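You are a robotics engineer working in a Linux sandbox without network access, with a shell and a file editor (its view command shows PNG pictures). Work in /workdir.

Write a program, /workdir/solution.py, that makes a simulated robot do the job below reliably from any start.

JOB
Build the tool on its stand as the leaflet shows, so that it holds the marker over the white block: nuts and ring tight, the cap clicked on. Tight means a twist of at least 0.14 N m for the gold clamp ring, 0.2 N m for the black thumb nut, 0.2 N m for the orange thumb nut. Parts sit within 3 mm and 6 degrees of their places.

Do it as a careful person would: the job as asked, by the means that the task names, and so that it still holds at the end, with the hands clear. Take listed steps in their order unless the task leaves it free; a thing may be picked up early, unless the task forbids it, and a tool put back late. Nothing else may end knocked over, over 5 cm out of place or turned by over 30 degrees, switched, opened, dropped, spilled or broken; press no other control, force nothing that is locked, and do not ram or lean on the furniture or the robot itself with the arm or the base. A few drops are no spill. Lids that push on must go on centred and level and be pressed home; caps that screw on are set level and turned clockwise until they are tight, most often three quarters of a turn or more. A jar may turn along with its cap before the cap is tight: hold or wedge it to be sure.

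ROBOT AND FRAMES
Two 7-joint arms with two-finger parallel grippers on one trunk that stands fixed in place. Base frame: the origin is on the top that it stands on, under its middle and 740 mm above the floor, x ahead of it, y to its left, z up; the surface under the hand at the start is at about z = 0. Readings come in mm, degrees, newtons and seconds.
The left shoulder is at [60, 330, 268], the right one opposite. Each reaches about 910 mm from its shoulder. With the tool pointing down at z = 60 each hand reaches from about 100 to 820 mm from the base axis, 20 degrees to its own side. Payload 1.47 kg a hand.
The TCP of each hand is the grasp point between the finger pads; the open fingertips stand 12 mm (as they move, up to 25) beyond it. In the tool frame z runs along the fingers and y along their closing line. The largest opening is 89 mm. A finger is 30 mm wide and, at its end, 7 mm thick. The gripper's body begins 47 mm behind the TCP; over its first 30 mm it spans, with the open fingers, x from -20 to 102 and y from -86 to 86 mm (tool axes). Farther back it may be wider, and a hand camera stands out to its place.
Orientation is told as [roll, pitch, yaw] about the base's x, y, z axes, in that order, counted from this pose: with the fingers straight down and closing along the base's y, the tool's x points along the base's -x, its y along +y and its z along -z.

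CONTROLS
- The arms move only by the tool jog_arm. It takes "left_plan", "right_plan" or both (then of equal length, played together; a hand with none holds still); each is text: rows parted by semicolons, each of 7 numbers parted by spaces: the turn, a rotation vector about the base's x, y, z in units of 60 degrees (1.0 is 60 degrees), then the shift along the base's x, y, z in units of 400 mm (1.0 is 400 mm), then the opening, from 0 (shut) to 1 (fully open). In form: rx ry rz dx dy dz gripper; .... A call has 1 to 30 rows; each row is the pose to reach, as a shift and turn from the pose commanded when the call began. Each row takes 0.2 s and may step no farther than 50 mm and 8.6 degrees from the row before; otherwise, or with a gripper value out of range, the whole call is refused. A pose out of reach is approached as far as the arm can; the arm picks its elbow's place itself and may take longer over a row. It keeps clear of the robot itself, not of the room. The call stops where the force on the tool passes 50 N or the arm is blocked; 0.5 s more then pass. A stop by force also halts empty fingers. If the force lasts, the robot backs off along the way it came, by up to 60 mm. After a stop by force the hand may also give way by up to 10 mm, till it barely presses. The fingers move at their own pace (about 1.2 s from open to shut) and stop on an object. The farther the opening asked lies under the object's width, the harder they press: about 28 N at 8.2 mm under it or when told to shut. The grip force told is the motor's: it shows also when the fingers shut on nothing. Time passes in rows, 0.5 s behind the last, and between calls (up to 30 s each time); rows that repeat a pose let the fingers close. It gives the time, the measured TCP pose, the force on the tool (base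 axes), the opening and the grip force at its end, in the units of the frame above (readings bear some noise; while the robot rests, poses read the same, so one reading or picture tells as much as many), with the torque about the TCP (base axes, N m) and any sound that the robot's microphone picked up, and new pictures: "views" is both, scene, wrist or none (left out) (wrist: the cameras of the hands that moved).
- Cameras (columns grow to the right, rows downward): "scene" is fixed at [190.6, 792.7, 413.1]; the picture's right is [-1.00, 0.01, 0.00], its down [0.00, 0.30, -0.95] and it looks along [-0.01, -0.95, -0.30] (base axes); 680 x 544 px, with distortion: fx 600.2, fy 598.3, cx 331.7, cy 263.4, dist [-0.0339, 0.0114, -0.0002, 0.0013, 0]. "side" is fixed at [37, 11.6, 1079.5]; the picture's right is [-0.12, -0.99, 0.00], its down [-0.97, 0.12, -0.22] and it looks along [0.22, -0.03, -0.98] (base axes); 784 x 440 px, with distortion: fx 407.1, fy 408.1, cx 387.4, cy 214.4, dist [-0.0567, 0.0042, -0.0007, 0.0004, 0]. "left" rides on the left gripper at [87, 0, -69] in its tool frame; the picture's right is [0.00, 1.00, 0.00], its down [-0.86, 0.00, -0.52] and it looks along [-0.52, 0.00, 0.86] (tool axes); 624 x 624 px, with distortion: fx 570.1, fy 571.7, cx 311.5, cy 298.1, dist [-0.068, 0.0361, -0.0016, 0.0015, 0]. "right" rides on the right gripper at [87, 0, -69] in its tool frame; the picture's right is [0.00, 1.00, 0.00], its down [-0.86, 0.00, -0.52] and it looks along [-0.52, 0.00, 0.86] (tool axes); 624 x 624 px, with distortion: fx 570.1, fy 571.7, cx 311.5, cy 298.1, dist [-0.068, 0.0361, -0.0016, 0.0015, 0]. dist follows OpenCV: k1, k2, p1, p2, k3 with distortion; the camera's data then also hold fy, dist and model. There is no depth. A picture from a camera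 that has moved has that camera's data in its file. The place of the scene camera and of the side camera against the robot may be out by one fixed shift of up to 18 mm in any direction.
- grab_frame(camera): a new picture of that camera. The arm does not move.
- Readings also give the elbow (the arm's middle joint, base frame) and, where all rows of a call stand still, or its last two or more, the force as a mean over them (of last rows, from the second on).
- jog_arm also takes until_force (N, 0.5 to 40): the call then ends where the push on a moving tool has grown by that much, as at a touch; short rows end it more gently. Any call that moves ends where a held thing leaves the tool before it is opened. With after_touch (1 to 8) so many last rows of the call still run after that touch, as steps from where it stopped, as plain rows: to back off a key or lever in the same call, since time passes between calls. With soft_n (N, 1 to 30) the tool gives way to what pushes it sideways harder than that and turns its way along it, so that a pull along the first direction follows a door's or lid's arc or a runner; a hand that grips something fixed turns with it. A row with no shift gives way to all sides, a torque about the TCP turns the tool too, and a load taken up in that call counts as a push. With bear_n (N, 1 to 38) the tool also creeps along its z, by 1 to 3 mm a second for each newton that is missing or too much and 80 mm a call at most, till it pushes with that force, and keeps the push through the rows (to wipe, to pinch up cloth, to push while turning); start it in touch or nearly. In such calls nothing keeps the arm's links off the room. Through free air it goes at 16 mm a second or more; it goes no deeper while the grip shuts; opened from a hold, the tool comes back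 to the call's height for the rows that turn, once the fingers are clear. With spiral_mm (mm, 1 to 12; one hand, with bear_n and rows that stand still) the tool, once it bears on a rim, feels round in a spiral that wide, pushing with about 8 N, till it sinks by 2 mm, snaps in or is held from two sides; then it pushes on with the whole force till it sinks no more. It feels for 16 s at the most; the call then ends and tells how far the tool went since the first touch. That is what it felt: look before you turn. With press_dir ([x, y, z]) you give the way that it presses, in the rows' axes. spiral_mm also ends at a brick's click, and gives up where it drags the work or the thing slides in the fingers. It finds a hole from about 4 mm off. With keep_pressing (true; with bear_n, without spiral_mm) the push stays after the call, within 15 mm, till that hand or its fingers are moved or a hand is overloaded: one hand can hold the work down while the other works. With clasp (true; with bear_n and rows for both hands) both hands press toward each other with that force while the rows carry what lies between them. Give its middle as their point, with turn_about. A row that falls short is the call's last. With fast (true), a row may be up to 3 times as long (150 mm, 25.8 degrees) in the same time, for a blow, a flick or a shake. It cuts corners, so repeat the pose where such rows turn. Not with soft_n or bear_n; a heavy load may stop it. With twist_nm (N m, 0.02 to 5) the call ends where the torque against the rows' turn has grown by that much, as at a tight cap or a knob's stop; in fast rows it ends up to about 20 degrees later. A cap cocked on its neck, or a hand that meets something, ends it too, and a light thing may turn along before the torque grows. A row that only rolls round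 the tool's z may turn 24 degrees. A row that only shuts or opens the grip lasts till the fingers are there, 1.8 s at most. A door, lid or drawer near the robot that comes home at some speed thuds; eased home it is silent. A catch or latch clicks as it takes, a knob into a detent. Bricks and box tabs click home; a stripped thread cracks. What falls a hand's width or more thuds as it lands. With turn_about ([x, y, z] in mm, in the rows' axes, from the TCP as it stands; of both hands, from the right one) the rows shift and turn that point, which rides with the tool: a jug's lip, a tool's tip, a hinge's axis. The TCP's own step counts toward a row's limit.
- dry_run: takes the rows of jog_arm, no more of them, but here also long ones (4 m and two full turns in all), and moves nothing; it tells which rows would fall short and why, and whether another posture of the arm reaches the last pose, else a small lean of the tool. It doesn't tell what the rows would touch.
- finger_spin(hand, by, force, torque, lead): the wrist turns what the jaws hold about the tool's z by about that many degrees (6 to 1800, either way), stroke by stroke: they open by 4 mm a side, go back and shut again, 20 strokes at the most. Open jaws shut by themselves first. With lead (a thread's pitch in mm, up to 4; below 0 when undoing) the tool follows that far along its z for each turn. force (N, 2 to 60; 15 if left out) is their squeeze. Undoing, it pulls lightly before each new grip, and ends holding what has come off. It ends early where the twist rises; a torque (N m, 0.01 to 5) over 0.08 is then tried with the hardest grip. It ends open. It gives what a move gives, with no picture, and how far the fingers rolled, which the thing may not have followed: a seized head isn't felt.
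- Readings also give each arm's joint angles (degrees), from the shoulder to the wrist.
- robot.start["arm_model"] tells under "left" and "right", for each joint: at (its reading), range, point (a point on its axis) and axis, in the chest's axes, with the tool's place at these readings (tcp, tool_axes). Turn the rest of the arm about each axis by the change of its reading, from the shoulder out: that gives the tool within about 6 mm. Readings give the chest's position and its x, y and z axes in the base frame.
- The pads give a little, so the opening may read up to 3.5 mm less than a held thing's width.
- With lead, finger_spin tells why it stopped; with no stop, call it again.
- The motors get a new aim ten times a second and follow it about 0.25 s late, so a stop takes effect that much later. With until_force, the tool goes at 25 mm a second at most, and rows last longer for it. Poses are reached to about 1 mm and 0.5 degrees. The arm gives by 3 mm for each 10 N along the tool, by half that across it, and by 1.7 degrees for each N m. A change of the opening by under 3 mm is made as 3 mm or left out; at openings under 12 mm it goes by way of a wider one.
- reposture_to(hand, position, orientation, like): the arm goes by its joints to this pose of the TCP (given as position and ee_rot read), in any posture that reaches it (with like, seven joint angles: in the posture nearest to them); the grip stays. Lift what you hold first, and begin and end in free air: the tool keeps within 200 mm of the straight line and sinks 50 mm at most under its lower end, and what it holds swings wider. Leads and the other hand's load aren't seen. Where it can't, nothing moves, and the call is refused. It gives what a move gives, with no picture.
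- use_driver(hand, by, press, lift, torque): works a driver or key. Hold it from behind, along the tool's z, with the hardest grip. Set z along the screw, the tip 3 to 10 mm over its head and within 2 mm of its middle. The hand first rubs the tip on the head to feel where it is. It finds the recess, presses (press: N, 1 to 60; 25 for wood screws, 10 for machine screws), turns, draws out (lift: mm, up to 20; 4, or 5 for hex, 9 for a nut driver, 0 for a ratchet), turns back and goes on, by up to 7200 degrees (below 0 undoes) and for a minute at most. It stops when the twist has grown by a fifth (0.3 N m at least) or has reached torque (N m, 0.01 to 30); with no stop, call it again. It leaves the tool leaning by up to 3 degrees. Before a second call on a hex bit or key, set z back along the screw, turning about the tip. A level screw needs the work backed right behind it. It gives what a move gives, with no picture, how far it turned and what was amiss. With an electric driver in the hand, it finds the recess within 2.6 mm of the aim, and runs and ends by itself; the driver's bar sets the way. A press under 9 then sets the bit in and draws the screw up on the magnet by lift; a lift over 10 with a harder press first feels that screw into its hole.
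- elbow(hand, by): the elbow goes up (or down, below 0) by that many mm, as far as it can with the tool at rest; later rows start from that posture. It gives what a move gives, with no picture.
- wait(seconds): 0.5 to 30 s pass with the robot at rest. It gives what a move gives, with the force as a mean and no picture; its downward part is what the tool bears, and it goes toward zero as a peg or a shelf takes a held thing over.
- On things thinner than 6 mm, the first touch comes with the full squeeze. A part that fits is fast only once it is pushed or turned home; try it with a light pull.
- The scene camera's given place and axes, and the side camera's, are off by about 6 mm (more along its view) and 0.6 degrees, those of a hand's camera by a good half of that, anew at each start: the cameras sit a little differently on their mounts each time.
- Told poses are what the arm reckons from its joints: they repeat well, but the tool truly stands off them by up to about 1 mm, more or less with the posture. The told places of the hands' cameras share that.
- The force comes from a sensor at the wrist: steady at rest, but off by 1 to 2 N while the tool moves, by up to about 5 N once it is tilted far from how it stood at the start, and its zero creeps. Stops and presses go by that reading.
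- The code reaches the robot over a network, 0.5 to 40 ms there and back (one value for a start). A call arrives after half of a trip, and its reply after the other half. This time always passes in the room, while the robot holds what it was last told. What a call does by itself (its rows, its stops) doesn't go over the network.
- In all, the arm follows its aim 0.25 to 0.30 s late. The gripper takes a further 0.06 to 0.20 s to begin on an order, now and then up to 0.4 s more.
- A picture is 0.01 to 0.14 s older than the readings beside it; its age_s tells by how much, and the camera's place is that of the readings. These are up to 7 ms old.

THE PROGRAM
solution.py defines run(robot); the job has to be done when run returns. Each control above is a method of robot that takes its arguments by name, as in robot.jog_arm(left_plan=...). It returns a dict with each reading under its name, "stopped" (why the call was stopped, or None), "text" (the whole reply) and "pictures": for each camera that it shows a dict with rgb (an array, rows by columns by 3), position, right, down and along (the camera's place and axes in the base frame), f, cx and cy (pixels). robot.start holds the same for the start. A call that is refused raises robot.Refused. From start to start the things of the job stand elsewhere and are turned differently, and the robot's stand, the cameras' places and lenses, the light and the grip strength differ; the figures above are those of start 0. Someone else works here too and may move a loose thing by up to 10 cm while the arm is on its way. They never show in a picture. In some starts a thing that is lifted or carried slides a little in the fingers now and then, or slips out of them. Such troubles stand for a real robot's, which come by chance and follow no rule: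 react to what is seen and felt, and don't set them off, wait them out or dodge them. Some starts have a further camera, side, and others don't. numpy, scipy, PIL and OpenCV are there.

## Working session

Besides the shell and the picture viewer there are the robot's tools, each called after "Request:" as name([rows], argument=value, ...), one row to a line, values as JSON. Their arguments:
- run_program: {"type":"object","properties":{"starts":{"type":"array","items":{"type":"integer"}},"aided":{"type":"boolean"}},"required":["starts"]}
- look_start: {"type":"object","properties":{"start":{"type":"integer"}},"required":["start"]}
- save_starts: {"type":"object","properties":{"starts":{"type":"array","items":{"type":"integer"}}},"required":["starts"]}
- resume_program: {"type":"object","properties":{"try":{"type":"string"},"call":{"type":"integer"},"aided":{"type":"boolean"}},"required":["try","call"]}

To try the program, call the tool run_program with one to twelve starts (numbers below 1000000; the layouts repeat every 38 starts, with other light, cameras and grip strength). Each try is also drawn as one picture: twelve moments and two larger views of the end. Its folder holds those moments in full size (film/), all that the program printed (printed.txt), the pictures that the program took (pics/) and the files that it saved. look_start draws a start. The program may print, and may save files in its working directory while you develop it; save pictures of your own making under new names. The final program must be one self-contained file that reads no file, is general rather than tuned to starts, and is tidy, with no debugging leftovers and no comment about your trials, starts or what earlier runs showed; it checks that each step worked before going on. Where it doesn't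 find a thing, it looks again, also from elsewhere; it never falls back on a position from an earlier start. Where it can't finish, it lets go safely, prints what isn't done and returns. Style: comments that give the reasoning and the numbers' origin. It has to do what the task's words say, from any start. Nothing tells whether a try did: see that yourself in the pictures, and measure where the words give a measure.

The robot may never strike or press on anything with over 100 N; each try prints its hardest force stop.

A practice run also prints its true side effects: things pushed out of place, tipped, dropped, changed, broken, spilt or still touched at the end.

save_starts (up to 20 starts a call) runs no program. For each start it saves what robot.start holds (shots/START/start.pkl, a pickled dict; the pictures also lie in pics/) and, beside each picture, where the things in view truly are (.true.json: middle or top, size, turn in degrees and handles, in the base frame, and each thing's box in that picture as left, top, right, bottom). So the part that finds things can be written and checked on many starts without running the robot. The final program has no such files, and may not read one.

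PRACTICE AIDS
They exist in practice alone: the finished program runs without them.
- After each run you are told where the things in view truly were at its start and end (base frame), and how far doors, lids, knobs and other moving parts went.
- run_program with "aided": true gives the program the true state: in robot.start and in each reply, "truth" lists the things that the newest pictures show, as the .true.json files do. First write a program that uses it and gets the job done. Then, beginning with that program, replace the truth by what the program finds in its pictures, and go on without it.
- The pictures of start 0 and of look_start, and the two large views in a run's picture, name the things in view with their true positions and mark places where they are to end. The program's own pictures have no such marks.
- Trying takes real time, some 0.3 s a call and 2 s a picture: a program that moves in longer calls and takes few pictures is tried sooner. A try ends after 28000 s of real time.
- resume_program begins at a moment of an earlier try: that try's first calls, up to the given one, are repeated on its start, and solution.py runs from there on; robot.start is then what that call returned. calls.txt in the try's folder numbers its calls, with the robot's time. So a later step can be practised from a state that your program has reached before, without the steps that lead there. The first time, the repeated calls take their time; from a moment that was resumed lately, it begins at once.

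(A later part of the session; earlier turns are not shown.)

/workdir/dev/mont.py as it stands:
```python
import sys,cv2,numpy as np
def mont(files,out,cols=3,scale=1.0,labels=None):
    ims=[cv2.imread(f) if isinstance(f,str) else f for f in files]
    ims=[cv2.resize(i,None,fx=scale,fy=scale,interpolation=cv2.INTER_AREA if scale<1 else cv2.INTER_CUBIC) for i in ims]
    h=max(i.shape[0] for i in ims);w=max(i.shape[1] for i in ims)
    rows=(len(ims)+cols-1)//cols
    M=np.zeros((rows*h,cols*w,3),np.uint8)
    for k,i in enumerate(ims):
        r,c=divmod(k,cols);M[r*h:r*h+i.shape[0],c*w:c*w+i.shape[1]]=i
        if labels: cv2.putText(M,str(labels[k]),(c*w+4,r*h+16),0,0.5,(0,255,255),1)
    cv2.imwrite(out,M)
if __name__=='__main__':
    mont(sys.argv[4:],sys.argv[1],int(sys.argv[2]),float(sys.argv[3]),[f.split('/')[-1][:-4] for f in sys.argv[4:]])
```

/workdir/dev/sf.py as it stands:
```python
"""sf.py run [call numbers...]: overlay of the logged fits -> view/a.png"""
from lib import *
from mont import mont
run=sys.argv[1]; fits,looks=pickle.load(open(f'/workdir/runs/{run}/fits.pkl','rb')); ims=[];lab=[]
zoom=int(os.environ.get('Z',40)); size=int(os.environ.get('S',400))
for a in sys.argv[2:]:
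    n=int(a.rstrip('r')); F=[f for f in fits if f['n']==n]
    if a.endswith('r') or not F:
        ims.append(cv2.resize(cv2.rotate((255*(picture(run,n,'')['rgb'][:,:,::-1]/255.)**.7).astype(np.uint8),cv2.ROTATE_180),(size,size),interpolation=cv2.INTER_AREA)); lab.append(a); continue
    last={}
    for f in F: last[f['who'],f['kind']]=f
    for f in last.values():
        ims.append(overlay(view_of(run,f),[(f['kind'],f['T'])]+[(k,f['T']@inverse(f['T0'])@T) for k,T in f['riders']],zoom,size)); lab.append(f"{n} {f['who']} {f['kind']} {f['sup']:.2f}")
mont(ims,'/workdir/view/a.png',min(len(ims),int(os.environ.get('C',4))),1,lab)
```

Request:
run_program(starts=[1,2,3,4,5,6,7,8,9,10], aided=true)

```text
start 1: the program ran to its end; ended at 209 s after 105 calls; force stops 0; side effects: none; picture: runs/017_start1/film.png
truly, at the start (base frame, mm): block mount middle [184.0, 17.0, 17.0], turned -157.0 degrees; white sample block middle [236.0, -328.0, 21.0], turned 72.0 degrees; profile post middle [183.0, 449.0, 38.0], turned -74.0 degrees; profile post middle [437.0, 332.0, 38.0], turned -140.0 degrees; tool body middle [376.0, 533.0, 54.0], turned -174.0 degrees; guide rod middle [430.0, -17.0, 52.0], turned -94.0 degrees; coil spring middle [426.0, -91.0, 37.0], turned -94.0 degrees; guide rod middle [427.0, -57.0, 52.0], turned -94.0 degrees; coil spring middle [424.0, -126.0, 37.0], turned -94.0 degrees; marker carriage middle [361.0, -292.0, 18.0], turned -126.0 degrees; green spring plate middle [157.0, -129.0, 6.0], turned -47.0 degrees; tracing marker middle [419.0, -200.0, 84.0], turned -94.0 degrees; black thumb nut middle [451.0, 150.0, 8.0], turned -65.0 degrees; black thumb nut middle [387.0, 97.0, 8.0], turned -4.0 degrees; orange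 thumb nut middle [315.0, 348.0, 8.0], turned 179.0 degrees; gold clamp ring middle [267.0, -207.0, 8.0], turned -1.0 degrees
truly, at the end (base frame, mm): block mount middle [290.0, 50.0, 29.0], turned -90.0 degrees; white sample block middle [290.0, 50.0, 57.0], turned -90.0 degrees; profile post middle [211.0, 411.0, 13.0], turned -68.0 degrees; profile post middle [290.0, 250.0, 50.0], turned -90.0 degrees; tool body middle [376.0, 533.0, 54.0], turned -174.0 degrees; guide rod middle [430.0, -17.0, 52.0], turned -94.0 degrees; coil spring middle [426.0, -91.0, 37.0], turned -94.0 degrees; guide rod middle [427.0, -57.0, 52.0], turned -94.0 degrees; coil spring middle [424.0, -126.0, 37.0], turned -94.0 degrees; marker carriage middle [361.0, -292.0, 18.0], turned -126.0 degrees; green spring plate middle [157.0, -129.0, 6.0], turned -47.0 degrees; tracing marker middle [419.0, -200.0, 84.0], turned -94.0 degrees; black thumb nut middle [451.0, 150.0, 8.0], turned -65.0 degrees; black thumb nut middle [387.0, 97.0, 8.0], turned -4.0 degrees; orange thumb nut middle [315.0, 348.0, 8.0], turned 179.0 degrees; gold clamp ring middle [267.0, -207.0, 8.0], turned -1.0 degrees
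ENDED Trouble('the left hand did not get through: stopped in row 5 (left hand): the held thing left the tool; the commanded pose is now the measured one')

start 2: the program ran to its end; ended at 58 s after 28 calls; force stops 0; side effects: none; picture: runs/017_start2/film.png
truly, at the start (base frame, mm): block mount middle [365.0, -215.0, 17.0], turned 157.0 degrees; white sample block middle [156.0, -117.0, 21.0], turned 103.0 degrees; profile post middle [290.0, 628.0, 38.0], turned 110.0 degrees; profile post middle [401.0, 285.0, 38.0], turned 70.0 degrees; tool body middle [193.0, 468.0, 54.0], turned -140.0 degrees; guide rod middle [428.0, 110.0, 52.0], turned -105.0 degrees; coil spring middle [410.0, 39.0, 37.0], turned -105.0 degrees; guide rod middle [418.0, 72.0, 52.0], turned -105.0 degrees; coil spring middle [401.0, 5.0, 37.0], turned -105.0 degrees; marker carriage middle [110.0, 27.0, 18.0], turned 158.0 degrees; green spring plate middle [142.0, 199.0, 6.0], turned -121.0 degrees; tracing marker middle [381.0, -67.0, 84.0], turned -105.0 degrees; black thumb nut middle [422.0, 534.0, 8.0], turned -114.0 degrees; black thumb nut middle [449.0, 226.0, 8.0], turned -165.0 degrees; orange thumb nut middle [428.0, 461.0, 8.0], turned -166.0 degrees; gold clamp ring middle [278.0, -11.0, 8.0], turned 79.0 degrees
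truly, at the end (base frame, mm): block mount middle [365.0, -215.0, 17.0], turned 157.0 degrees; white sample block middle [156.0, -117.0, 21.0], turned 103.0 degrees; profile post middle [290.0, 628.0, 38.0], turned 110.0 degrees; profile post middle [401.0, 285.0, 38.0], turned 70.0 degrees; tool body middle [193.0, 468.0, 54.0], turned -140.0 degrees; guide rod middle [428.0, 110.0, 52.0], turned -105.0 degrees; coil spring middle [410.0, 39.0, 37.0], turned -105.0 degrees; guide rod middle [418.0, 72.0, 52.0], turned -105.0 degrees; coil spring middle [401.0, 5.0, 37.0], turned -105.0 degrees; marker carriage middle [110.0, 27.0, 18.0], turned 158.0 degrees; green spring plate middle [142.0, 199.0, 6.0], turned -121.0 degrees; tracing marker middle [381.0, -67.0, 84.0], turned -105.0 degrees; black thumb nut middle [422.0, 534.0, 8.0], turned -114.0 degrees; black thumb nut middle [449.0, 226.0, 8.0], turned -165.0 degrees; orange thumb nut middle [428.0, 461.0, 8.0], turned -166.0 degrees; gold clamp ring middle [278.0, -11.0, 8.0], turned 79.0 degrees
ENDED Trouble('the mount is not where it was')

start 3: the program ran to its end; ended at 95 s after 36 calls; force stops 0; side effects: none; picture: runs/017_start3/film.png
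truly, at the start (base frame, mm): block mount middle [338.0, -277.0, 17.0], turned -33.0 degrees; white sample block middle [199.0, -356.0, 21.0], turned 41.0 degrees; profile post middle [190.0, 302.0, 38.0], turned -99.0 degrees; profile post middle [266.0, 385.0, 38.0], turned -95.0 degrees; tool body middle [389.0, 226.0, 54.0], turned 93.0 degrees; guide rod middle [443.0, -138.0, 52.0], turned -90.0 degrees; coil spring middle [445.0, -212.0, 37.0], turned -90.0 degrees; guide rod middle [443.0, -178.0, 52.0], turned -90.0 degrees; coil spring middle [445.0, -247.0, 37.0], turned -90.0 degrees; marker carriage middle [434.0, 39.0, 18.0], turned -138.0 degrees; green spring plate middle [193.0, -175.0, 6.0], turned 167.0 degrees; tracing marker middle [445.0, -322.0, 84.0], turned -90.0 degrees; black thumb nut middle [479.0, 263.0, 8.0], turned -34.0 degrees; black thumb nut middle [401.0, -77.0, 8.0], turned 95.0 degrees; orange thumb nut middle [329.0, 447.0, 8.0], turned -49.0 degrees; gold clamp ring middle [251.0, -496.0, 8.0], turned 58.0 degrees
truly, at the end (base frame, mm): block mount middle [339.0, -237.0, 17.0], turned 4.0 degrees; white sample block middle [199.0, -356.0, 21.0], turned 41.0 degrees; profile post middle [190.0, 302.0, 38.0], turned -99.0 degrees; profile post middle [266.0, 385.0, 38.0], turned -95.0 degrees; tool body middle [389.0, 226.0, 54.0], turned 93.0 degrees; guide rod middle [443.0, -138.0, 52.0], turned -90.0 degrees; coil spring middle [445.0, -212.0, 37.0], turned -90.0 degrees; guide rod middle [443.0, -178.0, 52.0], turned -90.0 degrees; coil spring middle [445.0, -247.0, 37.0], turned -90.0 degrees; marker carriage middle [434.0, 39.0, 18.0], turned -138.0 degrees; green spring plate middle [193.0, -175.0, 6.0],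 turned 167.0 degrees; tracing marker middle [445.0, -322.0, 84.0], turned -90.0 degrees; black thumb nut middle [479.0, 263.0, 8.0], turned -34.0 degrees; black thumb nut middle [401.0, -77.0, 8.0], turned 95.0 degrees; orange thumb nut middle [329.0, 447.0, 8.0], turned -49.0 degrees; gold clamp ring middle [251.0, -496.0, 8.0], turned 58.0 degrees
ENDED Trouble('the right hand did not get through: stopped in row 6 (right hand): the held thing left the tool; the commanded pose is now the measured one')

start 4: the program ran to its end; ended at 259 s after 130 calls; force stops 0; side effects: none; picture: runs/017_start4/film.png
truly, at the start (base frame, mm): block mount middle [457.0, -79.0, 17.0], turned -80.0 degrees; white sample block middle [12.0, 130.0, 21.0], turned -155.0 degrees; profile post middle [364.0, 527.0, 38.0], turned -29.0 degrees; profile post middle [332.0, 384.0, 38.0], turned -144.0 degrees; tool body middle [237.0, 490.0, 54.0], turned 98.0 degrees; guide rod middle [348.0, 77.0, 52.0], turned -89.0 degrees; coil spring middle [351.0, 3.0, 37.0], turned -89.0 degrees; guide rod middle [349.0, 37.0, 52.0], turned -89.0 degrees; coil spring middle [352.0, -32.0, 37.0], turned -89.0 degrees; marker carriage middle [202.0, -102.0, 18.0], turned -161.0 degrees; green spring plate middle [349.0, -257.0, 6.0], turned 178.0 degrees; tracing marker middle [353.0, -107.0, 84.0], turned -89.0 degrees; black thumb nut middle [110.0, 167.0, 8.0], turned -144.0 degrees; black thumb nut middle [357.0, 456.0, 8.0], turned 94.0 degrees; orange thumb nut middle [358.0, 163.0, 8.0], turned 162.0 degrees; gold clamp ring middle [245.0, -216.0, 8.0], turned -6.0 degrees
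truly, at the end (base frame, mm): block mount middle [240.0, 100.0, 29.0], turned -90.0 degrees; white sample block middle [240.0, 101.0, 57.0], turned -89.0 degrees; profile post middle [240.0, 245.0, 50.0], turned -90.0 degrees; profile post middle [239.0, 300.0, 50.0], turned 0.0 degrees; tool body middle [241.0, 212.0, 139.0], turned -90.0 degrees; guide rod middle [348.0, 77.0, 52.0], turned -89.0 degrees; coil spring middle [351.0, 3.0, 37.0], turned -89.0 degrees; guide rod middle [349.0, 37.0, 52.0], turned -89.0 degrees; coil spring middle [352.0, -32.0, 37.0], turned -89.0 degrees; marker carriage middle [202.0, -102.0, 18.0], turned -161.0 degrees; green spring plate middle [349.0, -257.0, 6.0], turned 178.0 degrees; tracing marker middle [353.0, -107.0, 84.0], turned -89.0 degrees; black thumb nut middle [110.0, 167.0, 8.0], turned -144.0 degrees; black thumb nut middle [357.0, 456.0, 8.0], turned 94.0 degrees; orange thumb nut middle [358.0, 163.0, 8.0], turned 162.0 degrees; gold clamp ring middle [245.0, -216.0, 8.0], turned -6.0 degrees
ENDED Trouble('the left hand did not get through: out of reach')

start 5: the program ran to its end; ended at 371 s after 163 calls; force stops 0; side effects: none; picture: runs/017_start5/film.png
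truly, at the start (base frame, mm): block mount middle [301.0, -388.0, 17.0], turned -68.0 degrees; white sample block middle [410.0, -519.0, 21.0], turned -76.0 degrees; profile post middle [295.0, 245.0, 38.0], turned 55.0 degrees; profile post middle [459.0, -104.0, 38.0], turned 1.0 degrees; tool body middle [134.0, 147.0, 54.0], turned -73.0 degrees; guide rod middle [424.0, -238.0, 52.0], turned -88.0 degrees; coil spring middle [428.0, -312.0, 37.0], turned -88.0 degrees; guide rod middle [426.0, -278.0, 52.0], turned -88.0 degrees; coil spring middle [430.0, -347.0, 37.0], turned -88.0 degrees; marker carriage middle [430.0, -7.0, 18.0], turned -170.0 degrees; green spring plate middle [442.0, -167.0, 6.0], turned 118.0 degrees; tracing marker middle [432.0, -422.0, 84.0], turned -88.0 degrees; black thumb nut middle [471.0, 119.0, 8.0], turned 31.0 degrees; black thumb nut middle [336.0, 152.0, 8.0], turned 108.0 degrees; orange thumb nut middle [457.0, 227.0, 8.0], turned -93.0 degrees; gold clamp ring middle [191.0, -489.0, 8.0], turned 120.0 degrees
truly, at the end (base frame, mm): block mount middle [290.0, -150.0, 29.0], turned 90.0 degrees; white sample block middle [290.0, -149.0, 57.0], turned -90.0 degrees; profile post middle [290.0, 49.0, 49.0], turned -90.0 degrees; tool body middle [289.0, -34.0, 141.0], turned -91.0 degrees; guide rod middle [424.0, -238.0, 52.0], turned -88.0 degrees; coil spring middle [428.0, -312.0, 37.0], turned -88.0 degrees; guide rod middle [426.0, -278.0, 52.0], turned -88.0 degrees; coil spring middle [430.0, -347.0, 37.0], turned -88.0 degrees; marker carriage middle [430.0, -7.0, 18.0], turned -170.0 degrees; green spring plate middle [442.0, -167.0, 6.0], turned 118.0 degrees; tracing marker middle [432.0, -422.0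, 84.0], turned -88.0 degrees; black thumb nut middle [450.0, 95.0, 8.0], turned -4.0 degrees; black thumb nut middle [290.0, 50.0, 108.0], turned -103.0 degrees; orange thumb nut middle [457.0, 227.0, 8.0], turned -93.0 degrees; gold clamp ring middle [191.0, -489.0, 8.0], turned 120.0 degrees; red pen cap middle [431.0, -383.0, 45.0], turned -88.0 degrees
ENDED Trouble('the left arm was stopped: stopped (left hand): the held thing left the tool; the commanded pose is now the measured one')

start 6: the program ran to its end; ended at 81 s after 33 calls; force stops 0; side effects: none; picture: runs/017_start6/film.png
truly, at the start (base frame, mm): block mount middle [436.0, 120.0, 17.0], turned -40.0 degrees; white sample block middle [264.0, -120.0, 21.0], turned -123.0 degrees; profile post middle [410.0, 366.0, 38.0], turned -13.0 degrees; profile post middle [316.0, 372.0, 38.0], turned 72.0 degrees; tool body middle [212.0, 468.0, 54.0], turned 173.0 degrees; guide rod middle [414.0, -39.0, 52.0], turned -83.0 degrees; coil spring middle [424.0, -113.0, 37.0], turned -83.0 degrees; guide rod middle [419.0, -79.0, 52.0], turned -83.0 degrees; coil spring middle [429.0, -147.0, 37.0], turned -83.0 degrees; marker carriage middle [53.0, -117.0, 18.0], turned 114.0 degrees; green spring plate middle [143.0, -8.0, 6.0], turned -157.0 degrees; tracing marker middle [438.0, -222.0, 84.0], turned -83.0 degrees; black thumb nut middle [295.0, 540.0, 8.0], turned 177.0 degrees; black thumb nut middle [454.0, 199.0, 8.0], turned 63.0 degrees; orange thumb nut middle [401.0, 241.0, 8.0], turned -135.0 degrees; gold clamp ring middle [396.0, -332.0, 8.0], turned -163.0 degrees
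truly, at the end (base frame, mm): block mount middle [444.0, 123.0, 17.0], turned -38.0 degrees; white sample block middle [264.0, -120.0, 21.0], turned -123.0 degrees; profile post middle [410.0, 366.0, 38.0], turned -13.0 degrees; profile post middle [316.0, 372.0, 38.0], turned 72.0 degrees; tool body middle [212.0, 468.0, 54.0], turned 173.0 degrees; guide rod middle [414.0, -39.0, 52.0], turned -83.0 degrees; coil spring middle [424.0, -113.0, 37.0], turned -83.0 degrees; guide rod middle [419.0, -79.0, 52.0], turned -83.0 degrees; coil spring middle [429.0, -147.0, 37.0], turned -83.0 degrees; marker carriage middle [53.0, -117.0, 18.0], turned 114.0 degrees; green spring plate middle [143.0, -8.0, 6.0], turned -157.0 degrees; tracing marker middle [438.0, -222.0, 84.0], turned -83.0 degrees; black thumb nut middle [295.0, 540.0, 8.0], turned 177.0 degrees; black thumb nut middle [454.0, 199.0, 8.0], turned 63.0 degrees; orange thumb nut middle [401.0, 241.0, 8.0], turned -135.0 degrees; gold clamp ring middle [396.0, -332.0, 8.0], turned -163.0 degrees
ENDED Trouble('the right hand did not get through: stopped in row 6 (right hand): the held thing left the tool; the commanded pose is now the measured one')

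start 7: the program ran to its end; ended at 212 s after 100 calls; force stops 0; side effects: ts post is still touched; picture: runs/017_start7/film.png
truly, at the start (base frame, mm): block mount middle [191.0, -443.0, 17.0], turned -132.0 degrees; white sample block middle [402.0, -658.0, 21.0], turned 43.0 degrees; profile post middle [406.0, 33.0, 38.0], turned -83.0 degrees; profile post middle [341.0, 187.0, 38.0], turned 168.0 degrees; tool body middle [198.0, 182.0, 54.0], turned 27.0 degrees; guide rod middle [424.0, -346.0, 52.0], turned -95.0 degrees; coil spring middle [420.0, -420.0, 37.0], turned -95.0 degrees; guide rod middle [421.0, -386.0, 52.0], turned -95.0 degrees; coil spring middle [417.0, -455.0, 37.0], turned -95.0 degrees; marker carriage middle [408.0, -125.0, 18.0], turned 6.0 degrees; green spring plate middle [289.0, -629.0, 6.0], turned 106.0 degrees; tracing marker middle [410.0, -530.0, 84.0], turned -95.0 degrees; black thumb nut middle [395.0, -37.0, 8.0], turned 61.0 degrees; black thumb nut middle [335.0, 322.0, 8.0], turned -167.0 degrees; orange thumb nut middle [133.0, -54.0, 8.0], turned 78.0 degrees; gold clamp ring middle [338.0, -361.0, 8.0], turned -148.0 degrees
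truly, at the end (base frame, mm): block mount middle [290.0, -250.0, 29.0], turned 90.0 degrees; white sample block middle [290.0, -250.0, 57.0], turned -90.0 degrees; profile post middle [406.0, 33.0, 38.0], turned -83.0 degrees; profile post middle [290.0, -50.0, 50.0], turned -179.0 degrees; tool body middle [198.0, 182.0, 54.0], turned 27.0 degrees; guide rod middle [424.0, -346.0, 52.0], turned -95.0 degrees; coil spring middle [420.0, -420.0, 37.0], turned -95.0 degrees; guide rod middle [421.0, -386.0, 52.0], turned -95.0 degrees; coil spring middle [417.0, -455.0, 37.0], turned -95.0 degrees; marker carriage middle [408.0, -125.0, 18.0], turned 6.0 degrees; green spring plate middle [289.0, -629.0, 6.0], turned 106.0 degrees; tracing marker middle [410.0, -530.0, 84.0], turned -95.0 degrees; black thumb nut middle [395.0, -37.0, 8.0], turned 61.0 degrees; black thumb nut middle [335.0, 322.0, 8.0], turned -167.0 degrees; orange thumb nut middle [133.0, -54.0, 8.0], turned 78.0 degrees; gold clamp ring middle [338.0, -361.0, 8.0], turned -148.0 degrees
ENDED Trouble('the post does not go in')

start 8: the program ran to its end; ended at 74 s after 34 calls; force stops 0; side effects: none; picture: runs/017_start8/film.png
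truly, at the start (base frame, mm): block mount middle [113.0, -192.0, 17.0], turned 135.0 degrees; white sample block middle [235.0, -259.0, 21.0], turned -128.0 degrees; profile post middle [356.0, 338.0, 38.0], turned -148.0 degrees; profile post middle [468.0, 152.0, 38.0], turned -129.0 degrees; tool body middle [271.0, 341.0, 54.0], turned -103.0 degrees; guide rod middle [427.0, -159.0, 52.0], turned -105.0 degrees; coil spring middle [410.0, -231.0, 37.0], turned -105.0 degrees; guide rod middle [416.0, -198.0, 52.0], turned -105.0 degrees; coil spring middle [401.0, -265.0, 37.0], turned -105.0 degrees; marker carriage middle [124.0, 69.0, 18.0], turned 160.0 degrees; green spring plate middle [412.0, 29.0, 6.0], turned 52.0 degrees; tracing marker middle [382.0, -337.0, 84.0], turned -105.0 degrees; black thumb nut middle [142.0, 204.0, 8.0], turned -160.0 degrees; black thumb nut middle [185.0, 367.0, 8.0], turned 50.0 degrees; orange thumb nut middle [408.0, -48.0, 8.0], turned -139.0 degrees; gold clamp ring middle [278.0, -382.0, 8.0], turned -179.0 degrees
truly, at the end (base frame, mm): block mount middle [113.0, -192.0, 17.0], turned 135.0 degrees; white sample block middle [235.0, -259.0, 21.0], turned -128.0 degrees; profile post middle [356.0, 338.0, 38.0], turned -148.0 degrees; profile post middle [468.0, 152.0, 38.0], turned -129.0 degrees; tool body middle [271.0, 341.0, 54.0], turned -103.0 degrees; guide rod middle [427.0, -159.0, 52.0], turned -105.0 degrees; coil spring middle [410.0, -231.0, 37.0], turned -105.0 degrees; guide rod middle [416.0, -198.0, 52.0], turned -105.0 degrees; coil spring middle [401.0, -265.0, 37.0], turned -105.0 degrees; marker carriage middle [124.0, 69.0, 18.0], turned 160.0 degrees; green spring plate middle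 [412.0, 29.0, 6.0], turned 52.0 degrees; tracing marker middle [382.0, -337.0, 84.0], turned -105.0 degrees; black thumb nut middle [142.0, 204.0, 8.0], turned -160.0 degrees; black thumb nut middle [185.0, 367.0, 8.0], turned 50.0 degrees; orange thumb nut middle [408.0, -48.0, 8.0], turned -139.0 degrees; gold clamp ring middle [278.0, -382.0, 8.0], turned -179.0 degrees
ENDED Trouble('the mount is not where it was')

start 9: the program ran to its end; ended at 93 s after 32 calls; force stops 0; side effects: ts mount is still touched; picture: runs/017_start9/film.png
truly, at the start (base frame, mm): block mount middle [39.0, -118.0, 17.0], turned 42.0 degrees; white sample block middle [193.0, -539.0, 21.0], turned -16.0 degrees; profile post middle [264.0, 90.0, 38.0], turned 124.0 degrees; profile post middle [344.0, 16.0, 38.0], turned 119.0 degrees; tool body middle [103.0, 123.0, 54.0], turned 77.0 degrees; guide rod middle [377.0, -294.0, 52.0], turned -93.0 degrees; coil spring middle [375.0, -368.0, 37.0], turned -93.0 degrees; guide rod middle [375.0, -334.0, 52.0], turned -93.0 degrees; coil spring middle [373.0, -403.0, 37.0], turned -93.0 degrees; marker carriage middle [515.0, -372.0, 18.0], turned -94.0 degrees; green spring plate middle [252.0, -382.0, 6.0], turned 80.0 degrees; tracing marker middle [370.0, -478.0, 84.0], turned -93.0 degrees; black thumb nut middle [377.0, -143.0, 8.0], turned 47.0 degrees; black thumb nut middle [97.0, -35.0, 8.0], turned -55.0 degrees; orange thumb nut middle [391.0, 153.0, 8.0], turned -116.0 degrees; gold clamp ring middle [313.0, -605.0, 8.0], turned -49.0 degrees
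truly, at the end (base frame, mm): block mount middle [106.0, -103.0, 17.0], turned 41.0 degrees; white sample block middle [193.0, -539.0, 21.0], turned -16.0 degrees; profile post middle [264.0, 90.0, 38.0], turned 124.0 degrees; profile post middle [344.0, 16.0, 38.0], turned 119.0 degrees; tool body middle [103.0, 123.0, 54.0], turned 77.0 degrees; guide rod middle [377.0, -294.0, 52.0], turned -93.0 degrees; coil spring middle [375.0, -368.0, 37.0], turned -93.0 degrees; guide rod middle [375.0, -334.0, 52.0], turned -93.0 degrees; coil spring middle [373.0, -403.0, 37.0], turned -93.0 degrees; marker carriage middle [515.0, -372.0, 18.0], turned -94.0 degrees; green spring plate middle [252.0, -382.0, 6.0], turned 80.0 degrees; tracing marker middle [370.0, -478.0, 84.0], turned -93.0 degrees; black thumb nut middle [377.0, -143.0, 8.0], turned 47.0 degrees; black thumb nut middle [97.0, -35.0, 8.0], turned -55.0 degrees; orange thumb nut middle [391.0, 153.0, 8.0], turned -116.0 degrees; gold clamp ring middle [313.0, -605.0, 8.0], turned -49.0 degrees
ENDED Trouble('the fingers met something on the way to the mount')

start 10: the program ran to its end; ended at 655 s after 318 calls; force stops 0; side effects: none; picture: runs/017_start10/film.png
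truly, at the start (base frame, mm): block mount middle [149.0, -474.0, 17.0], turned 52.0 degrees; white sample block middle [337.0, -728.0, 21.0], turned -67.0 degrees; profile post middle [258.0, -51.0, 38.0], turned -83.0 degrees; profile post middle [441.0, -215.0, 38.0], turned 174.0 degrees; tool body middle [268.0, 102.0, 54.0], turned -1.0 degrees; guide rod middle [425.0, -413.0, 52.0], turned -90.0 degrees; coil spring middle [426.0, -487.0, 37.0], turned -90.0 degrees; guide rod middle [425.0, -453.0, 52.0], turned -90.0 degrees; coil spring middle [426.0, -522.0, 37.0], turned -90.0 degrees; marker carriage middle [418.0, -294.0, 18.0], turned -76.0 degrees; green spring plate middle [587.0, -559.0, 6.0], turned 74.0 degrees; tracing marker middle [425.0, -597.0, 84.0], turned -90.0 degrees; black thumb nut middle [107.0, 14.0, 8.0], turned -14.0 degrees; black thumb nut middle [411.0, -11.0, 8.0], turned -3.0 degrees; orange thumb nut middle [96.0, -120.0, 8.0], turned -167.0 degrees; gold clamp ring middle [292.0, -463.0, 8.0], turned 19.0 degrees
truly, at the end (base frame, mm): block mount middle [290.0, -350.0, 29.0], turned 90.0 degrees; white sample block middle [289.0, -350.0, 57.0], turned -90.0 degrees; profile post middle [290.0, -206.0, 49.0], turned -90.0 degrees; profile post middle [290.0, -150.0, 49.0], turned 180.0 degrees; tool body middle [289.0, -234.0, 141.0], turned -91.0 degrees; guide rod middle [425.0, -413.0, 52.0], turned -90.0 degrees; coil spring middle [426.0, -487.0, 37.0], turned -90.0 degrees; guide rod middle [425.0, -453.0, 52.0], turned -90.0 degrees; coil spring middle [426.0, -522.0, 37.0], turned -90.0 degrees; marker carriage middle [418.0, -294.0, 18.0], turned -76.0 degrees; green spring plate middle [587.0, -559.0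, 6.0], turned 74.0 degrees; tracing marker middle [425.0, -597.0, 84.0], turned -90.0 degrees; black thumb nut middle [290.0, -205.0, 108.0], turned 97.0 degrees; black thumb nut middle [290.0, -150.0, 108.0], turned -172.0 degrees; orange thumb nut middle [96.0, -120.0, 8.0], turned -167.0 degrees; gold clamp ring middle [292.0, -463.0, 8.0], turned 19.0 degrees
ENDED Trouble('no way to take the rod')
```

```bash
cd /workdir; for s in 1 3 5 6; do echo "== $s"; grep -B9 -m1 "left the tool" runs/017_start$s/log.txt | sed 's/, /,/g' | cut -c1-200; done
```

```text
== 1
  #99 t202/287 rep l 1  [212.9,459.0,188.3] [0.1,-14.9,-162.9] F [0.2,0.1,-0.1] M [-0.04,0.02,-0.02] w 40.8 0.0
  #100 look left
    fit relocate post sup 0.85 d [-0.41 -0.33  0.  ] [ 0.    0.   -0.05]
  #101 t204/290 jog l 4  [190.9,451.9,106.9] [0.1,-15.0,-163.2] F [0.0,0.0,-0.2] M [-0.02,0.0,-0.02] w 40.8 0.0
  #102 t206/291 jog l 8 {'until_force': 8} [183.5,449.4,77.4] [0.1,-15.0,-163.2] F [0.1,-0.1,0.0] M [-0.01,0.02,-0.02] w 40.8 0.1
  #103 t207/293 jog l 2  [183.6,449.8,77.5] [0.0,-14.9,-163.2] F [-0.1,0.2,0.0] M [0.0,-0.03,-0.02] w 25.2 27.6
  #104 look left
    fit take post sup 0.79 d [-1.47 -0.38  0.  ] [-0.    0.   -0.08]
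    fit take post sup 0.77 d [-0.11  0.07 -0.06] [-0.15 -0.3  -0.22]
  #105 t209/295 jog l 6  [206.7,457.0,167.1] [0.0,-14.8,-163.1] F [0.1,-0.2,-0.7] M [0.0,0.04,-0.03] w 0.0 17.0 stopped in row 5 (left hand): the held thing left the tool; the commanded pose is now th
== 3
  #30 t88/195 rep r 1  [338.9,-277.3,139.0] [0.0,-0.1,-167.7] F [0.0,-0.1,0.2] M [0.01,0.01,0.01] w 71.8 0.0
  #31 look right
    fit relocate mount sup 0.87 d [-0.15 -0.68 -0.  ] [ 0.   -0.   -0.35]
  #32 t89/196 jog r 4  [338.6,-278.1,57.1] [0.2,0.1,-168.1] F [0.1,-0.1,0.2] M [0.01,0.01,0.01] w 71.8 0.2
  #33 t92/198 jog r 9 {'until_force': 8} [339.2,-278.2,23.9] [0.2,0.1,-168.1] F [-0.1,-0.1,0.4] M [0.01,-0.01,0.01] w 71.8 0.0
  #34 t94/199 jog r 2  [339.2,-278.2,24.0] [0.2,0.1,-168.1] F [-0.1,-0.1,0.7] M [0.02,-0.02,0.0] w 55.1 25.6
  #35 look right
    fit take mount sup 0.56 d [-0.27 -0.1  -0.  ] [-0.    0.    0.36]
    fit take mount sup 0.59 d [-0.03 -0.04  0.15] [ 0.13  0.33 -0.1 ]
  #36 t95/202 jog r 6  [339.2,-277.8,139.2] [0.1,0.1,-168.1] F [0.5,-0.2,0.4] M [0.04,0.06,0.0] w 38.4 1.1 stopped in row 6 (right hand): the held thing left the tool; the commanded pose is now the me
== 5
  #157 look left
    fit relocate black nut sup 0.81 d [ 0.44 -0.31  0.  ] [-0.   -0.    9.42]
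  #158 t364/484 jog l 4  [470.1,119.1,43.4] [0.1,0.2,32.6] F [-0.1,-0.2,0.0] M [0.02,-0.02,0.0] w 41.7 0.1
  #159 t366/485 jog l 4 {'until_force': 8} [470.1,118.9,31.3] [0.1,0.2,32.6] F [-0.3,-0.1,0.0] M [0.02,-0.05,0.0] w 41.7 0.0
  #160 t367/487 jog l 2  [470.2,118.8,31.4] [0.0,0.2,32.6] F [-0.2,-0.1,0.0] M [0.01,-0.03,0.0] w 26.0 21.9
  #161 look left
    fit take black nut sup 0.79 d [-0.05  0.04 -0.  ] [-0.  0. -0.]
    fit take black nut sup 0.77 d [ 0.03 -0.01 -0.  ] [ 0.02  0.32 -0.  ]
  #162 t369/490 jog l 6  [469.7,119.0,146.5] [0.1,0.2,32.6] F [-0.1,-0.2,-0.4] M [0.03,-0.01,-0.01] w 26.0 21.7
  #163 t371/492 rep l 1  [432.5,79.1,154.4] [-0.4,0.2,45.1] F [-2.4,-3.3,0.7] M [0.31,-0.27,0.0] w 0.0 18.2 heard: thud stopped (left hand): the held thing left the tool; the commanded pose is now the
== 6
  #27 t74/164 rep r 1  [436.9,120.3,139.7] [0.1,0.2,-86.4] F [0.3,-0.4,0.4] M [0.05,0.04,0.01] w 72.1 0.1
  #28 look right
    fit relocate mount sup 0.93 d [ 0.43 -1.39  0.  ] [ 0.   -0.    1.13]
  #29 t75/166 jog r 4  [437.4,119.1,57.5] [-0.1,-0.1,-85.3] F [-0.1,0.0,0.2] M [0.0,-0.01,0.01] w 72.1 0.0
  #30 t78/168 jog r 9 {'until_force': 8} [437.7,119.2,24.2] [-0.1,-0.1,-85.3] F [0.0,-0.1,0.1] M [0.01,-0.01,0.01] w 72.1 0.1
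  #31 t79/169 jog r 2  [437.5,119.3,24.4] [-0.1,-0.1,-85.3] F [0.0,0.1,0.4] M [-0.01,0.01,0.01] w 55.1 22.5
  #32 look right
    fit take mount sup 0.58 d [-0.1  -0.56  0.  ] [ 0.   -0.   -0.66]
    fit take mount sup 0.61 d [ 0.21  0.12 -0.26] [-0.17  0.34 -0.3 ]
  #33 t81/171 jog r 6  [437.2,119.2,137.8] [0.2,0.2,-85.2] F [0.1,-0.4,0.2] M [0.05,0.01,0.01] w 15.9 1.6 stopped in row 6 (right hand): the held thing left the tool; the commanded pose is now the mea
```

```bash
cd /workdir; for s in 2 8 9 4 7; do echo "== $s"; grep -B11 -m1 "^Traceback" runs/017_start$s/log.txt | sed 's/, /,/g' | cut -c1-200; done
```

```text
== 2
spring [410.31  40.04  20.  ] -105.0
spring [401.26   6.23  20.  ] -105.0
cap [392.2  -27.57  20.  ] -105.0
marker [381.85 -66.21  23.  ] -105.0
STEP 0 mount at call 25
plan mount left 0.96 
  #26 t54/78 jog l 2  [349.7,139.9,400.5] [0.0,-0.1,29.9] F [0.2,-0.2,-0.1] M [0.04,0.04,0.01] w 72.0 0.1
  #27 t58/81 rep l 1  [368.3,-209.0,139.5] [-0.2,-0.1,140.9] F [0.3,0.1,0.1] M [-0.01,0.04,0.0] w 72.0 0.0
  #28 look left
    fit relocate mount sup 0.44 d [-3.03 -2.4   0.  ] [-0.   0.  -3.2]
    search mount 30 [(0.43,[-3.9,-2.1])]
Traceback (most recent call last):
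== 8
spring [ 418.41 -232.91   20.  ] -104.85
spring [ 409.44 -266.74   20.  ] -104.85
cap [ 400.47 -300.57   20.  ] -104.85
marker [ 390.21 -339.24   23.  ] -104.85
STEP 0 mount at call 31
plan mount left 1.98 relay
  #32 t72/154 jog l 2  [440.2,339.8,400.3] [0.2,0.1,-90.0] F [0.0,-0.1,0.0] M [0.01,0.01,0.0] w 72.0 0.0
  #33 t74/157 rep l 1  [131.9,-167.9,139.3] [0.0,-14.7,-119.6] F [0.0,-0.8,-0.1] M [0.1,0.02,-0.02] w 72.0 0.0
  #34 look left
    fit relocate mount sup 0.23 d [-0.94 -0.26 -0.  ] [ 0.    0.   -3.49]
    search mount 30 [(0.38,[-10.4,-1.9]),(0.31,[-0.1,16.1])]
Traceback (most recent call last):
== 9
plan mount left 2.54 
  #24 t79/175 rep r 1  [84.1,-599.0,460.1] [-0.1,0.2,164.9] F [0.1,-0.4,-0.2] M [0.06,0.01,0.0] w 88.9 0.0
  #25 t81/176 jog l 2  [83.5,599.2,459.6] [-0.1,0.0,-164.8] F [-0.3,0.0,0.4] M [0.0,-0.06,0.0] w 72.0 0.0
  #26 t84/178 rep l 1  [365.4,487.9,375.1] [-0.2,-0.2,174.6] F [-0.6,0.2,0.6] M [-0.03,-0.09,0.0] w 72.0 0.1
  #27 t86/179 rep l 1  [396.3,135.7,278.6] [-0.3,0.2,153.6] F [-0.2,0.2,0.2] M [-0.02,-0.04,0.0] w 72.0 0.1
  #28 t88/181 rep l 1  [81.2,-71.8,179.0] [-0.1,0.0,132.9] F [-0.7,0.1,0.0] M [-0.01,-0.11,0.0] w 72.0 0.1
  #29 t89/182 jog l 3  [39.0,-114.1,139.3] [-0.1,-0.1,133.0] F [-0.4,-0.3,0.1] M [0.04,-0.07,0.0] w 72.0 0.1
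  #30 look left
    fit relocate mount sup 0.86 d [-0.61 -2.32  0.  ] [ 0.    0.   -0.51]
  #31 t91/183 jog l 4  [38.3,-116.9,57.5] [0.0,0.1,132.5] F [-0.5,0.2,0.7] M [-0.03,-0.08,0.0] w 72.0 0.0
  #32 t93/185 jog l 9 {'until_force': 8} [37.8,-116.6,29.8] [-0.1,0.1,132.5] F [-1.1,0.2,1.8] M [0.01,-0.1,0.01] w 72.0 0.5 stopped in row 9 (left hand): the force on the tool changed by as much as wa
Traceback (most recent call last):
== 4
  #123 t246/332 rep l 1  [296.4,349.4,178.7] [-0.1,-0.2,-176.3] F [0.3,0.3,-2.1] M [-0.04,0.09,0.01] w 18.0 22.7
  #124 t250/336 rep l 1  [240.5,197.4,194.4] [0.1,0.1,-90.3] F [0.2,0.3,-1.7] M [-0.08,0.01,0.01] w 18.0 23.0
  #125 look left
    fit measure_hold body sup 0.77 d [-0.29 -0.07 -0.02] [0.02 0.34 0.26]
    fit measure_work stand sup 0.98 d [-0.09  0.12 -0.  ] [ 0.   -0.   -0.15]
  #126 t250/339 jog l 2  [240.1,197.5,165.2] [-0.2,-0.3,-89.9] F [0.3,0.4,-1.3] M [-0.1,0.04,0.01] w 18.0 22.4
  #127 t255/346 jog l 21 {'until_force': 6} [240.6,197.0,141.3] [-0.2,-0.3,-89.9] F [0.0,-0.7,-1.9] M [-0.16,0.03,0.03] w 18.0 23.0 stopped in row 17 (left hand): the force on the tool changed by as m
height 6.59 True
  #128 t256/349 jog l 4 {'bear_n': 10,'soft_n': 2} [241.1,196.4,133.7] [0.0,0.2,-89.7] F [-2.1,-0.2,9.5] M [0.29,0.12,0.12] w 18.0 22.9
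  #129 t258/350 jog l 2  [240.9,196.6,133.8] [-0.1,0.1,-89.7] F [0.2,0.5,0.2] M [-0.06,0.02,0.01] w 25.6 0.1
  #130 t259/351 jog l 5  [240.3,197.8,208.6] [0.0,0.1,-90.2] F [0.3,0.4,-0.6] M [-0.05,0.03,0.01] w 25.6 0.1
Traceback (most recent call last):
== 7
height 2.48 True
  #94 t204/306 jog l 4 {'bear_n': 10,'soft_n': 2} [289.9,-51.1,87.5] [-0.1,-0.5,90.9] F [0.4,1.6,6.7] M [0.02,0.02,0.0] w 24.9 23.6
  #95 t205/308 jog l 5 {'until_force': 6} [290.0,-50.7,87.5] [0.0,-0.4,90.7] F [0.1,-0.4,0.5] M [0.0,0.02,0.01] w 24.9 23.9 stopped in row 4 (left hand): the force on the tool changed by as much as wa
height 2.37 True
  #96 t207/309 jog l 4 {'bear_n': 10,'soft_n': 2} [290.0,-50.7,87.4] [0.0,-0.6,91.3] F [-0.3,0.8,9.0] M [-0.05,0.03,0.0] w 24.9 23.8
  #97 t208/311 jog l 5 {'until_force': 6} [290.3,-50.4,87.6] [0.3,-0.5,90.9] F [-0.1,-1.3,0.6] M [-0.11,-0.01,0.02] w 24.9 23.9 stopped in row 4 (left hand): the force on the tool changed by as much a
height 2.47 True
  #98 t209/312 jog l 4 {'bear_n': 10,'soft_n': 2} [290.2,-50.9,87.6] [0.2,-0.8,90.8] F [-0.6,0.4,9.0] M [-0.11,-0.06,0.0] w 24.9 24.1
  #99 t211/314 jog l 5 {'until_force': 6} [290.0,-50.5,87.6] [0.1,-0.6,90.8] F [0.3,-2.0,0.0] M [-0.23,-0.05,0.0] w 24.9 24.0 stopped in row 5 (left hand): the force on the tool changed by as much as 
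height 2.47 True
  #100 t212/315 jog l 4 {'bear_n': 10,'soft_n': 2} [290.3,-50.9,87.6] [0.3,-0.9,90.9] F [-0.3,-0.2,8.9] M [-0.08,-0.01,0.01] w 24.9 24.3
Traceback (most recent call last):
```

```bash
cd /workdir; for s in 1 2 3 4 5 6 7 8 9 10; do tail -2 runs/017_start$s/log.txt | tr '\n' ' '; echo; done; S=500 C=2 Z=80 python dev/sf.py 017_start2 28; cp view/a.png view/b.png;  S=500 C=2 Z=80 python dev/sf.py 017_start8 34; python -c "
import cv2,numpy as np
cv2.imwrite('view/a.png',np.vstack([cv2.imread('view/b.png'),cv2.imread('view/a.png')]))"
```

```text
left [ 3.07  0.71 -4.27] [-0.33  0.35 -0.02] right [-1.6   3.22  1.28] [ 0.09  0.44 -0.1 ] 
left [0. 0. 0.] [0. 0. 0.] right [0. 0. 0.] [0. 0. 0.] 
left [ 2.13 -0.04  0.71] [-0.13  0.05 -0.06] right [ 1.38 -0.61  4.17] [ 0.06 -0.02 -0.28] 
left [-2.28  2.07  0.42] [ 0.07  0.09 -0.05] right [ 3.49 -2.18 -2.94] [-0.25  0.2  -0.11] 
left [-3.39  1.77  4.43] [-0.13  0.45  0.04] right [-1.53 -2.79 -1.55] [-0.23  0.15 -0.15] 
left [-1.47  2.08 -5.05] [-0.03 -0.09 -0.02] right [-4.31 -1.4   4.3 ] [0.05 0.18 0.04] 
left [2.49 2.42 8.17] [-0.29  0.25 -0.22] right [ 2.04 -3.9   0.68] [0.4  0.29 0.24] 
left [0. 0. 0.] [0. 0. 0.] right [0. 0. 0.] [0. 0. 0.] 
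left [-2.17 -1.86  2.52] [-0.06  0.42 -0.27] right [-0.61 -1.1  -4.74] [-0.17  0.48  0.04] 
left [-3.69  1.68 -0.23] [ 0.12 -0.18  0.25] right [-1.75 -1.78 -0.17] [-0.02  0.01  0.27] 
```

View /workdir/view/a.png

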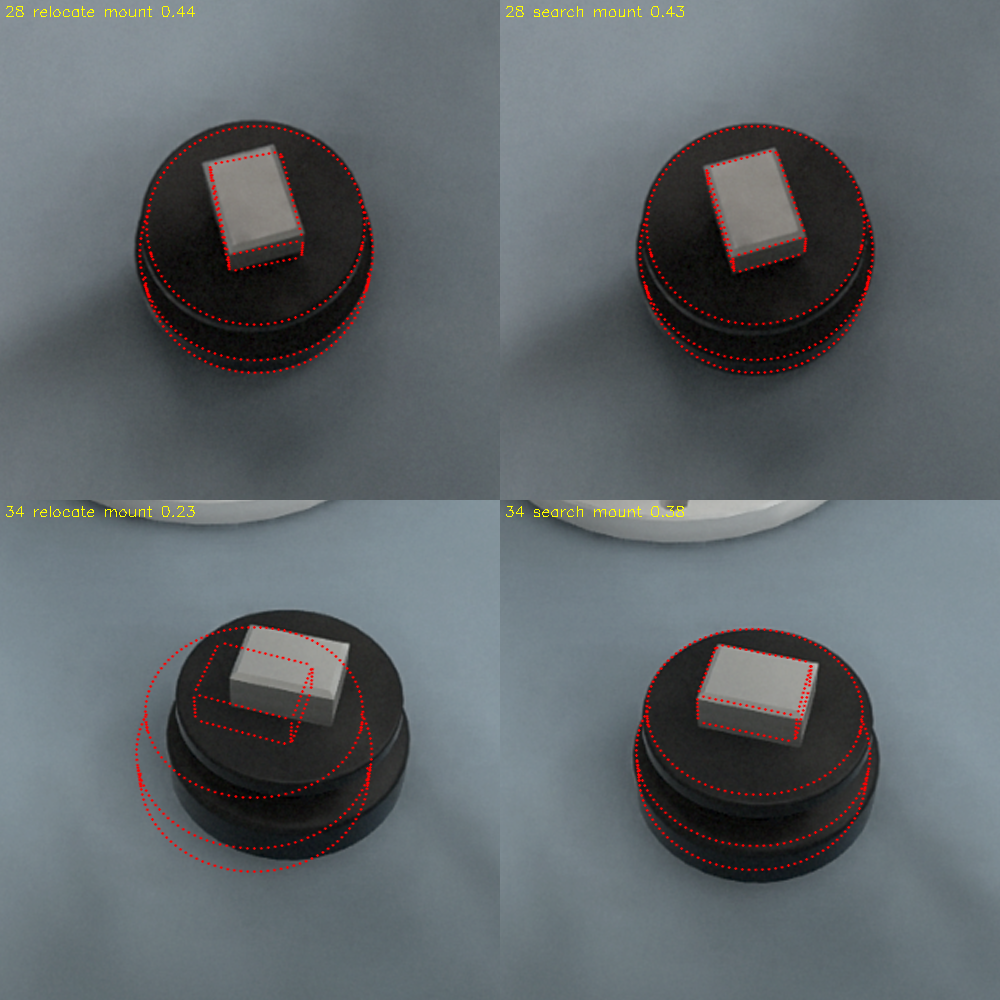

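```bash
cd /workdir; for s in 2 8; do grep -v "^  #.*jog" runs/017_start$s/log.txt | head -32 | cut -c1-110; done; S=330 C=5 python dev/sf.py 017_start2 $(grep "look" runs/017_start2/log.txt | sed 's/ *#\([0-9]*\).*/\1r/' | head -10)
```

```text
  #2 t3/2 rep r 1  [475.3, -338.6, 462.0] [0.1, -0.1, -75.1] F [-0.3, -0.1, 0.0] M [0.02, -0.04, 0.0] w 88.8 0
  #3 t6/4 rep r 1  [267.5, -503.2, 459.5] [0.1, -0.2, -149.9] F [-0.2, -0.1, 0.2] M [0.01, -0.02, 0.01] w 88.8
  #5 t10/7 rep l 1  [439.9, 239.2, 400.2] [-0.2, 0.1, -150.3] F [-0.2, -0.1, -0.1] M [0.02, -0.02, 0.01] w 88.
  #6 look left
  #7 t14/13 rep l 1  [439.7, 239.9, 399.9] [-0.2, 0.0, 149.9] F [0.0, 0.0, -0.2] M [0.0, 0.0, 0.01] w 88.8 0.3
  #8 look left
  #9 t17/18 rep l 1  [328.1, 525.1, 434.6] [-0.2, -0.1, 172.3] F [0.2, 0.0, 0.0] M [0.01, 0.03, 0.0] w 88.8 0.
  #10 t19/20 rep l 1  [83.3, 598.6, 459.9] [0.1, 0.0, -165.1] F [-0.1, 0.0, 0.0] M [0.01, -0.01, 0.01] w 88.8 
  #11 t22/22 rep r 1  [439.7, -240.7, 400.3] [-0.1, -0.1, -179.8] F [-0.3, 0.1, -0.1] M [-0.02, -0.02, 0.02] w
  #12 look right
  #13 t26/28 rep r 1  [259.8, -140.6, 400.1] [0.2, 0.0, -149.9] F [0.1, 0.4, -0.3] M [-0.06, 0.04, 0.01] w 88.
  #14 look right
  #15 t30/36 rep r 1  [333.2, -321.0, 431.1] [0.1, -0.1, -150.0] F [-0.8, 0.3, -0.3] M [-0.05, -0.1, 0.0] w 88
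  #16 t32/37 rep r 1  [266.2, -503.7, 460.6] [0.1, 0.1, -150.0] F [-0.6, 0.3, 0.5] M [-0.03, -0.06, 0.01] w 88
  #17 t34/38 rep l 1  [329.8, 522.9, 434.9] [-0.3, -0.2, -157.7] F [-0.1, 0.1, -0.3] M [-0.01, -0.01, 0.0] w 8
  #18 t36/40 rep l 1  [440.1, 240.2, 399.5] [-0.1, -0.2, -150.0] F [0.2, -0.2, -0.3] M [0.03, 0.03, 0.01] w 88
  #19 look left
  #20 t43/49 rep l 1  [349.7, 439.6, 399.8] [0.0, 0.0, 90.1] F [0.0, -0.3, -0.1] M [0.04, 0.0, 0.0] w 88.8 0.1
  #21 look left
  #22 t46/57 rep l 1  [349.6, 439.8, 400.7] [0.0, -0.1, 119.9] F [0.1, -0.3, 0.0] M [0.06, 0.02, 0.0] w 88.8 0
  #23 look left
  #24 t49/64 rep l 1  [349.5, 139.4, 400.7] [0.0, -0.2, 29.8] F [-0.2, -0.1, -0.3] M [0.03, -0.02, 0.0] w 88.8
  #25 look left
trunk [0. 0. 0.] 0.0
stand [289.21 235.37   0.  ] -89.63
easel [522.   182.13   0.  ] -2.5
spool [606.48 701.84   0.  ] -73.72
rack [405.14  20.72   0.  ] -105.0
orange nut [429.3 466.7   0. ] -0.19
plate [132.73 199.8    0.  ] -120.93
black nut [446.65 228.42  -0.  ] -2.63
black nut [423.18 540.14  -0.  ] 7.9
  #2 t3/2 rep r 1  [345.3, -371.5, 433.5] [0.5, 0.0, -75.6] F [-0.2, 0.4, -0.2] M [-0.06, -0.02, 0.01] w 88.7 
  #3 t5/3 rep r 1  [266.8, -502.9, 460.0] [0.1, 0.1, -150.0] F [-0.2, 0.5, 0.0] M [-0.05, -0.02, -0.01] w 88.7
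  #5 t10/7 rep l 1  [439.7, 240.1, 400.3] [0.1, 0.1, -149.8] F [0.1, 0.0, 0.0] M [0.01, 0.0, 0.0] w 88.7 0.0
  #6 look left
  #7 t14/13 rep l 1  [439.8, 240.4, 399.9] [0.1, 0.1, 149.9] F [0.0, -0.1, 0.0] M [0.01, 0.0, 0.01] w 88.7 0.1
  #8 look left
  #9 t18/20 rep l 1  [327.9, 524.7, 434.2] [0.0, 0.3, 172.6] F [0.0, -0.2, -0.1] M [0.03, 0.01, 0.01] w 88.7 0
  #10 t20/21 rep l 1  [83.0, 598.7, 460.5] [0.0, 0.0, -165.2] F [0.1, -0.1, 0.0] M [0.03, 0.02, 0.0] w 88.7 0.
  #11 t22/22 rep r 1  [439.8, -240.1, 399.7] [0.2, 0.0, -180.0] F [-0.3, 0.1, 0.1] M [-0.02, -0.05, 0.01] w 88
  #12 look right
  #13 t26/30 rep r 1  [259.2, -140.3, 399.7] [0.4, 0.2, -150.0] F [-0.3, 0.1, 0.0] M [-0.01, -0.05, 0.01] w 88
  #14 look right
  #15 t30/39 rep r 1  [333.9, -321.7, 430.4] [0.1, 0.0, -150.1] F [-0.1, 0.1, 0.0] M [-0.02, -0.01, 0.0] w 88.
  #16 t31/40 rep r 1  [266.3, -504.0, 460.0] [0.0, 0.1, -150.0] F [-0.2, 0.1, -0.1] M [-0.01, -0.03, 0.02] w 8
  #17 t34/42 rep l 1  [330.1, 522.5, 435.0] [-0.3, 0.2, -157.9] F [-0.1, 0.1, 0.3] M [-0.02, -0.02, 0.0] w 88.
  #18 t36/43 rep l 1  [439.7, 239.9, 400.3] [-0.1, -0.2, -150.2] F [0.0, 0.0, 0.2] M [0.01, 0.01, 0.0] w 88.7 
  #19 look left
  #20 t41/54 rep l 1  [439.4, 239.9, 400.1] [0.0, -0.2, 150.1] F [0.1, -0.2, 0.0] M [0.03, 0.02, -0.01] w 88.7
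  #21 look left
  #22 t46/61 rep l 1  [349.8, 540.8, 400.1] [-0.1, -0.1, -29.9] F [0.1, 0.0, 0.0] M [0.01, 0.01, 0.0] w 88.7 0
  #23 look left
  #24 t49/70 rep l 1  [350.0, 540.5, 400.3] [-0.1, -0.1, -30.0] F [0.2, -0.1, -0.2] M [0.02, 0.03, 0.0] w 88.7
  #25 look left
  #26 t54/82 rep l 1  [350.3, 439.3, 400.1] [-0.2, 0.1, 179.9] F [0.1, -0.1, -0.1] M [0.01, 0.01, -0.01] w 88.
  #27 look left
  #28 t57/93 rep l 1  [350.3, 439.5, 400.2] [-0.2, 0.1, -180.0] F [0.2, -0.1, 0.0] M [0.01, 0.02, -0.01] w 88.
  #29 look left
  #30 t62/106 rep l 1  [440.2, 339.7, 400.3] [0.2, 0.1, -89.9] F [-0.1, -0.2, -0.1] M [0.02, -0.01, 0.0] w 88.
  #31 look left
trunk [0. 0. 0.] 0.0
stand [295.42  34.07   0.  ] -89.87
easel [506.9  139.29   0.  ] -2.39Traceback (most recent call last):
  File "/workdir/dev/sf.py", line 7, in <module>
    n=int(a.rstrip('r')); F=[f for f in fits if f['n']==n]
ValueError: invalid literal for int() with base 10: 'relocate(cell,'
```

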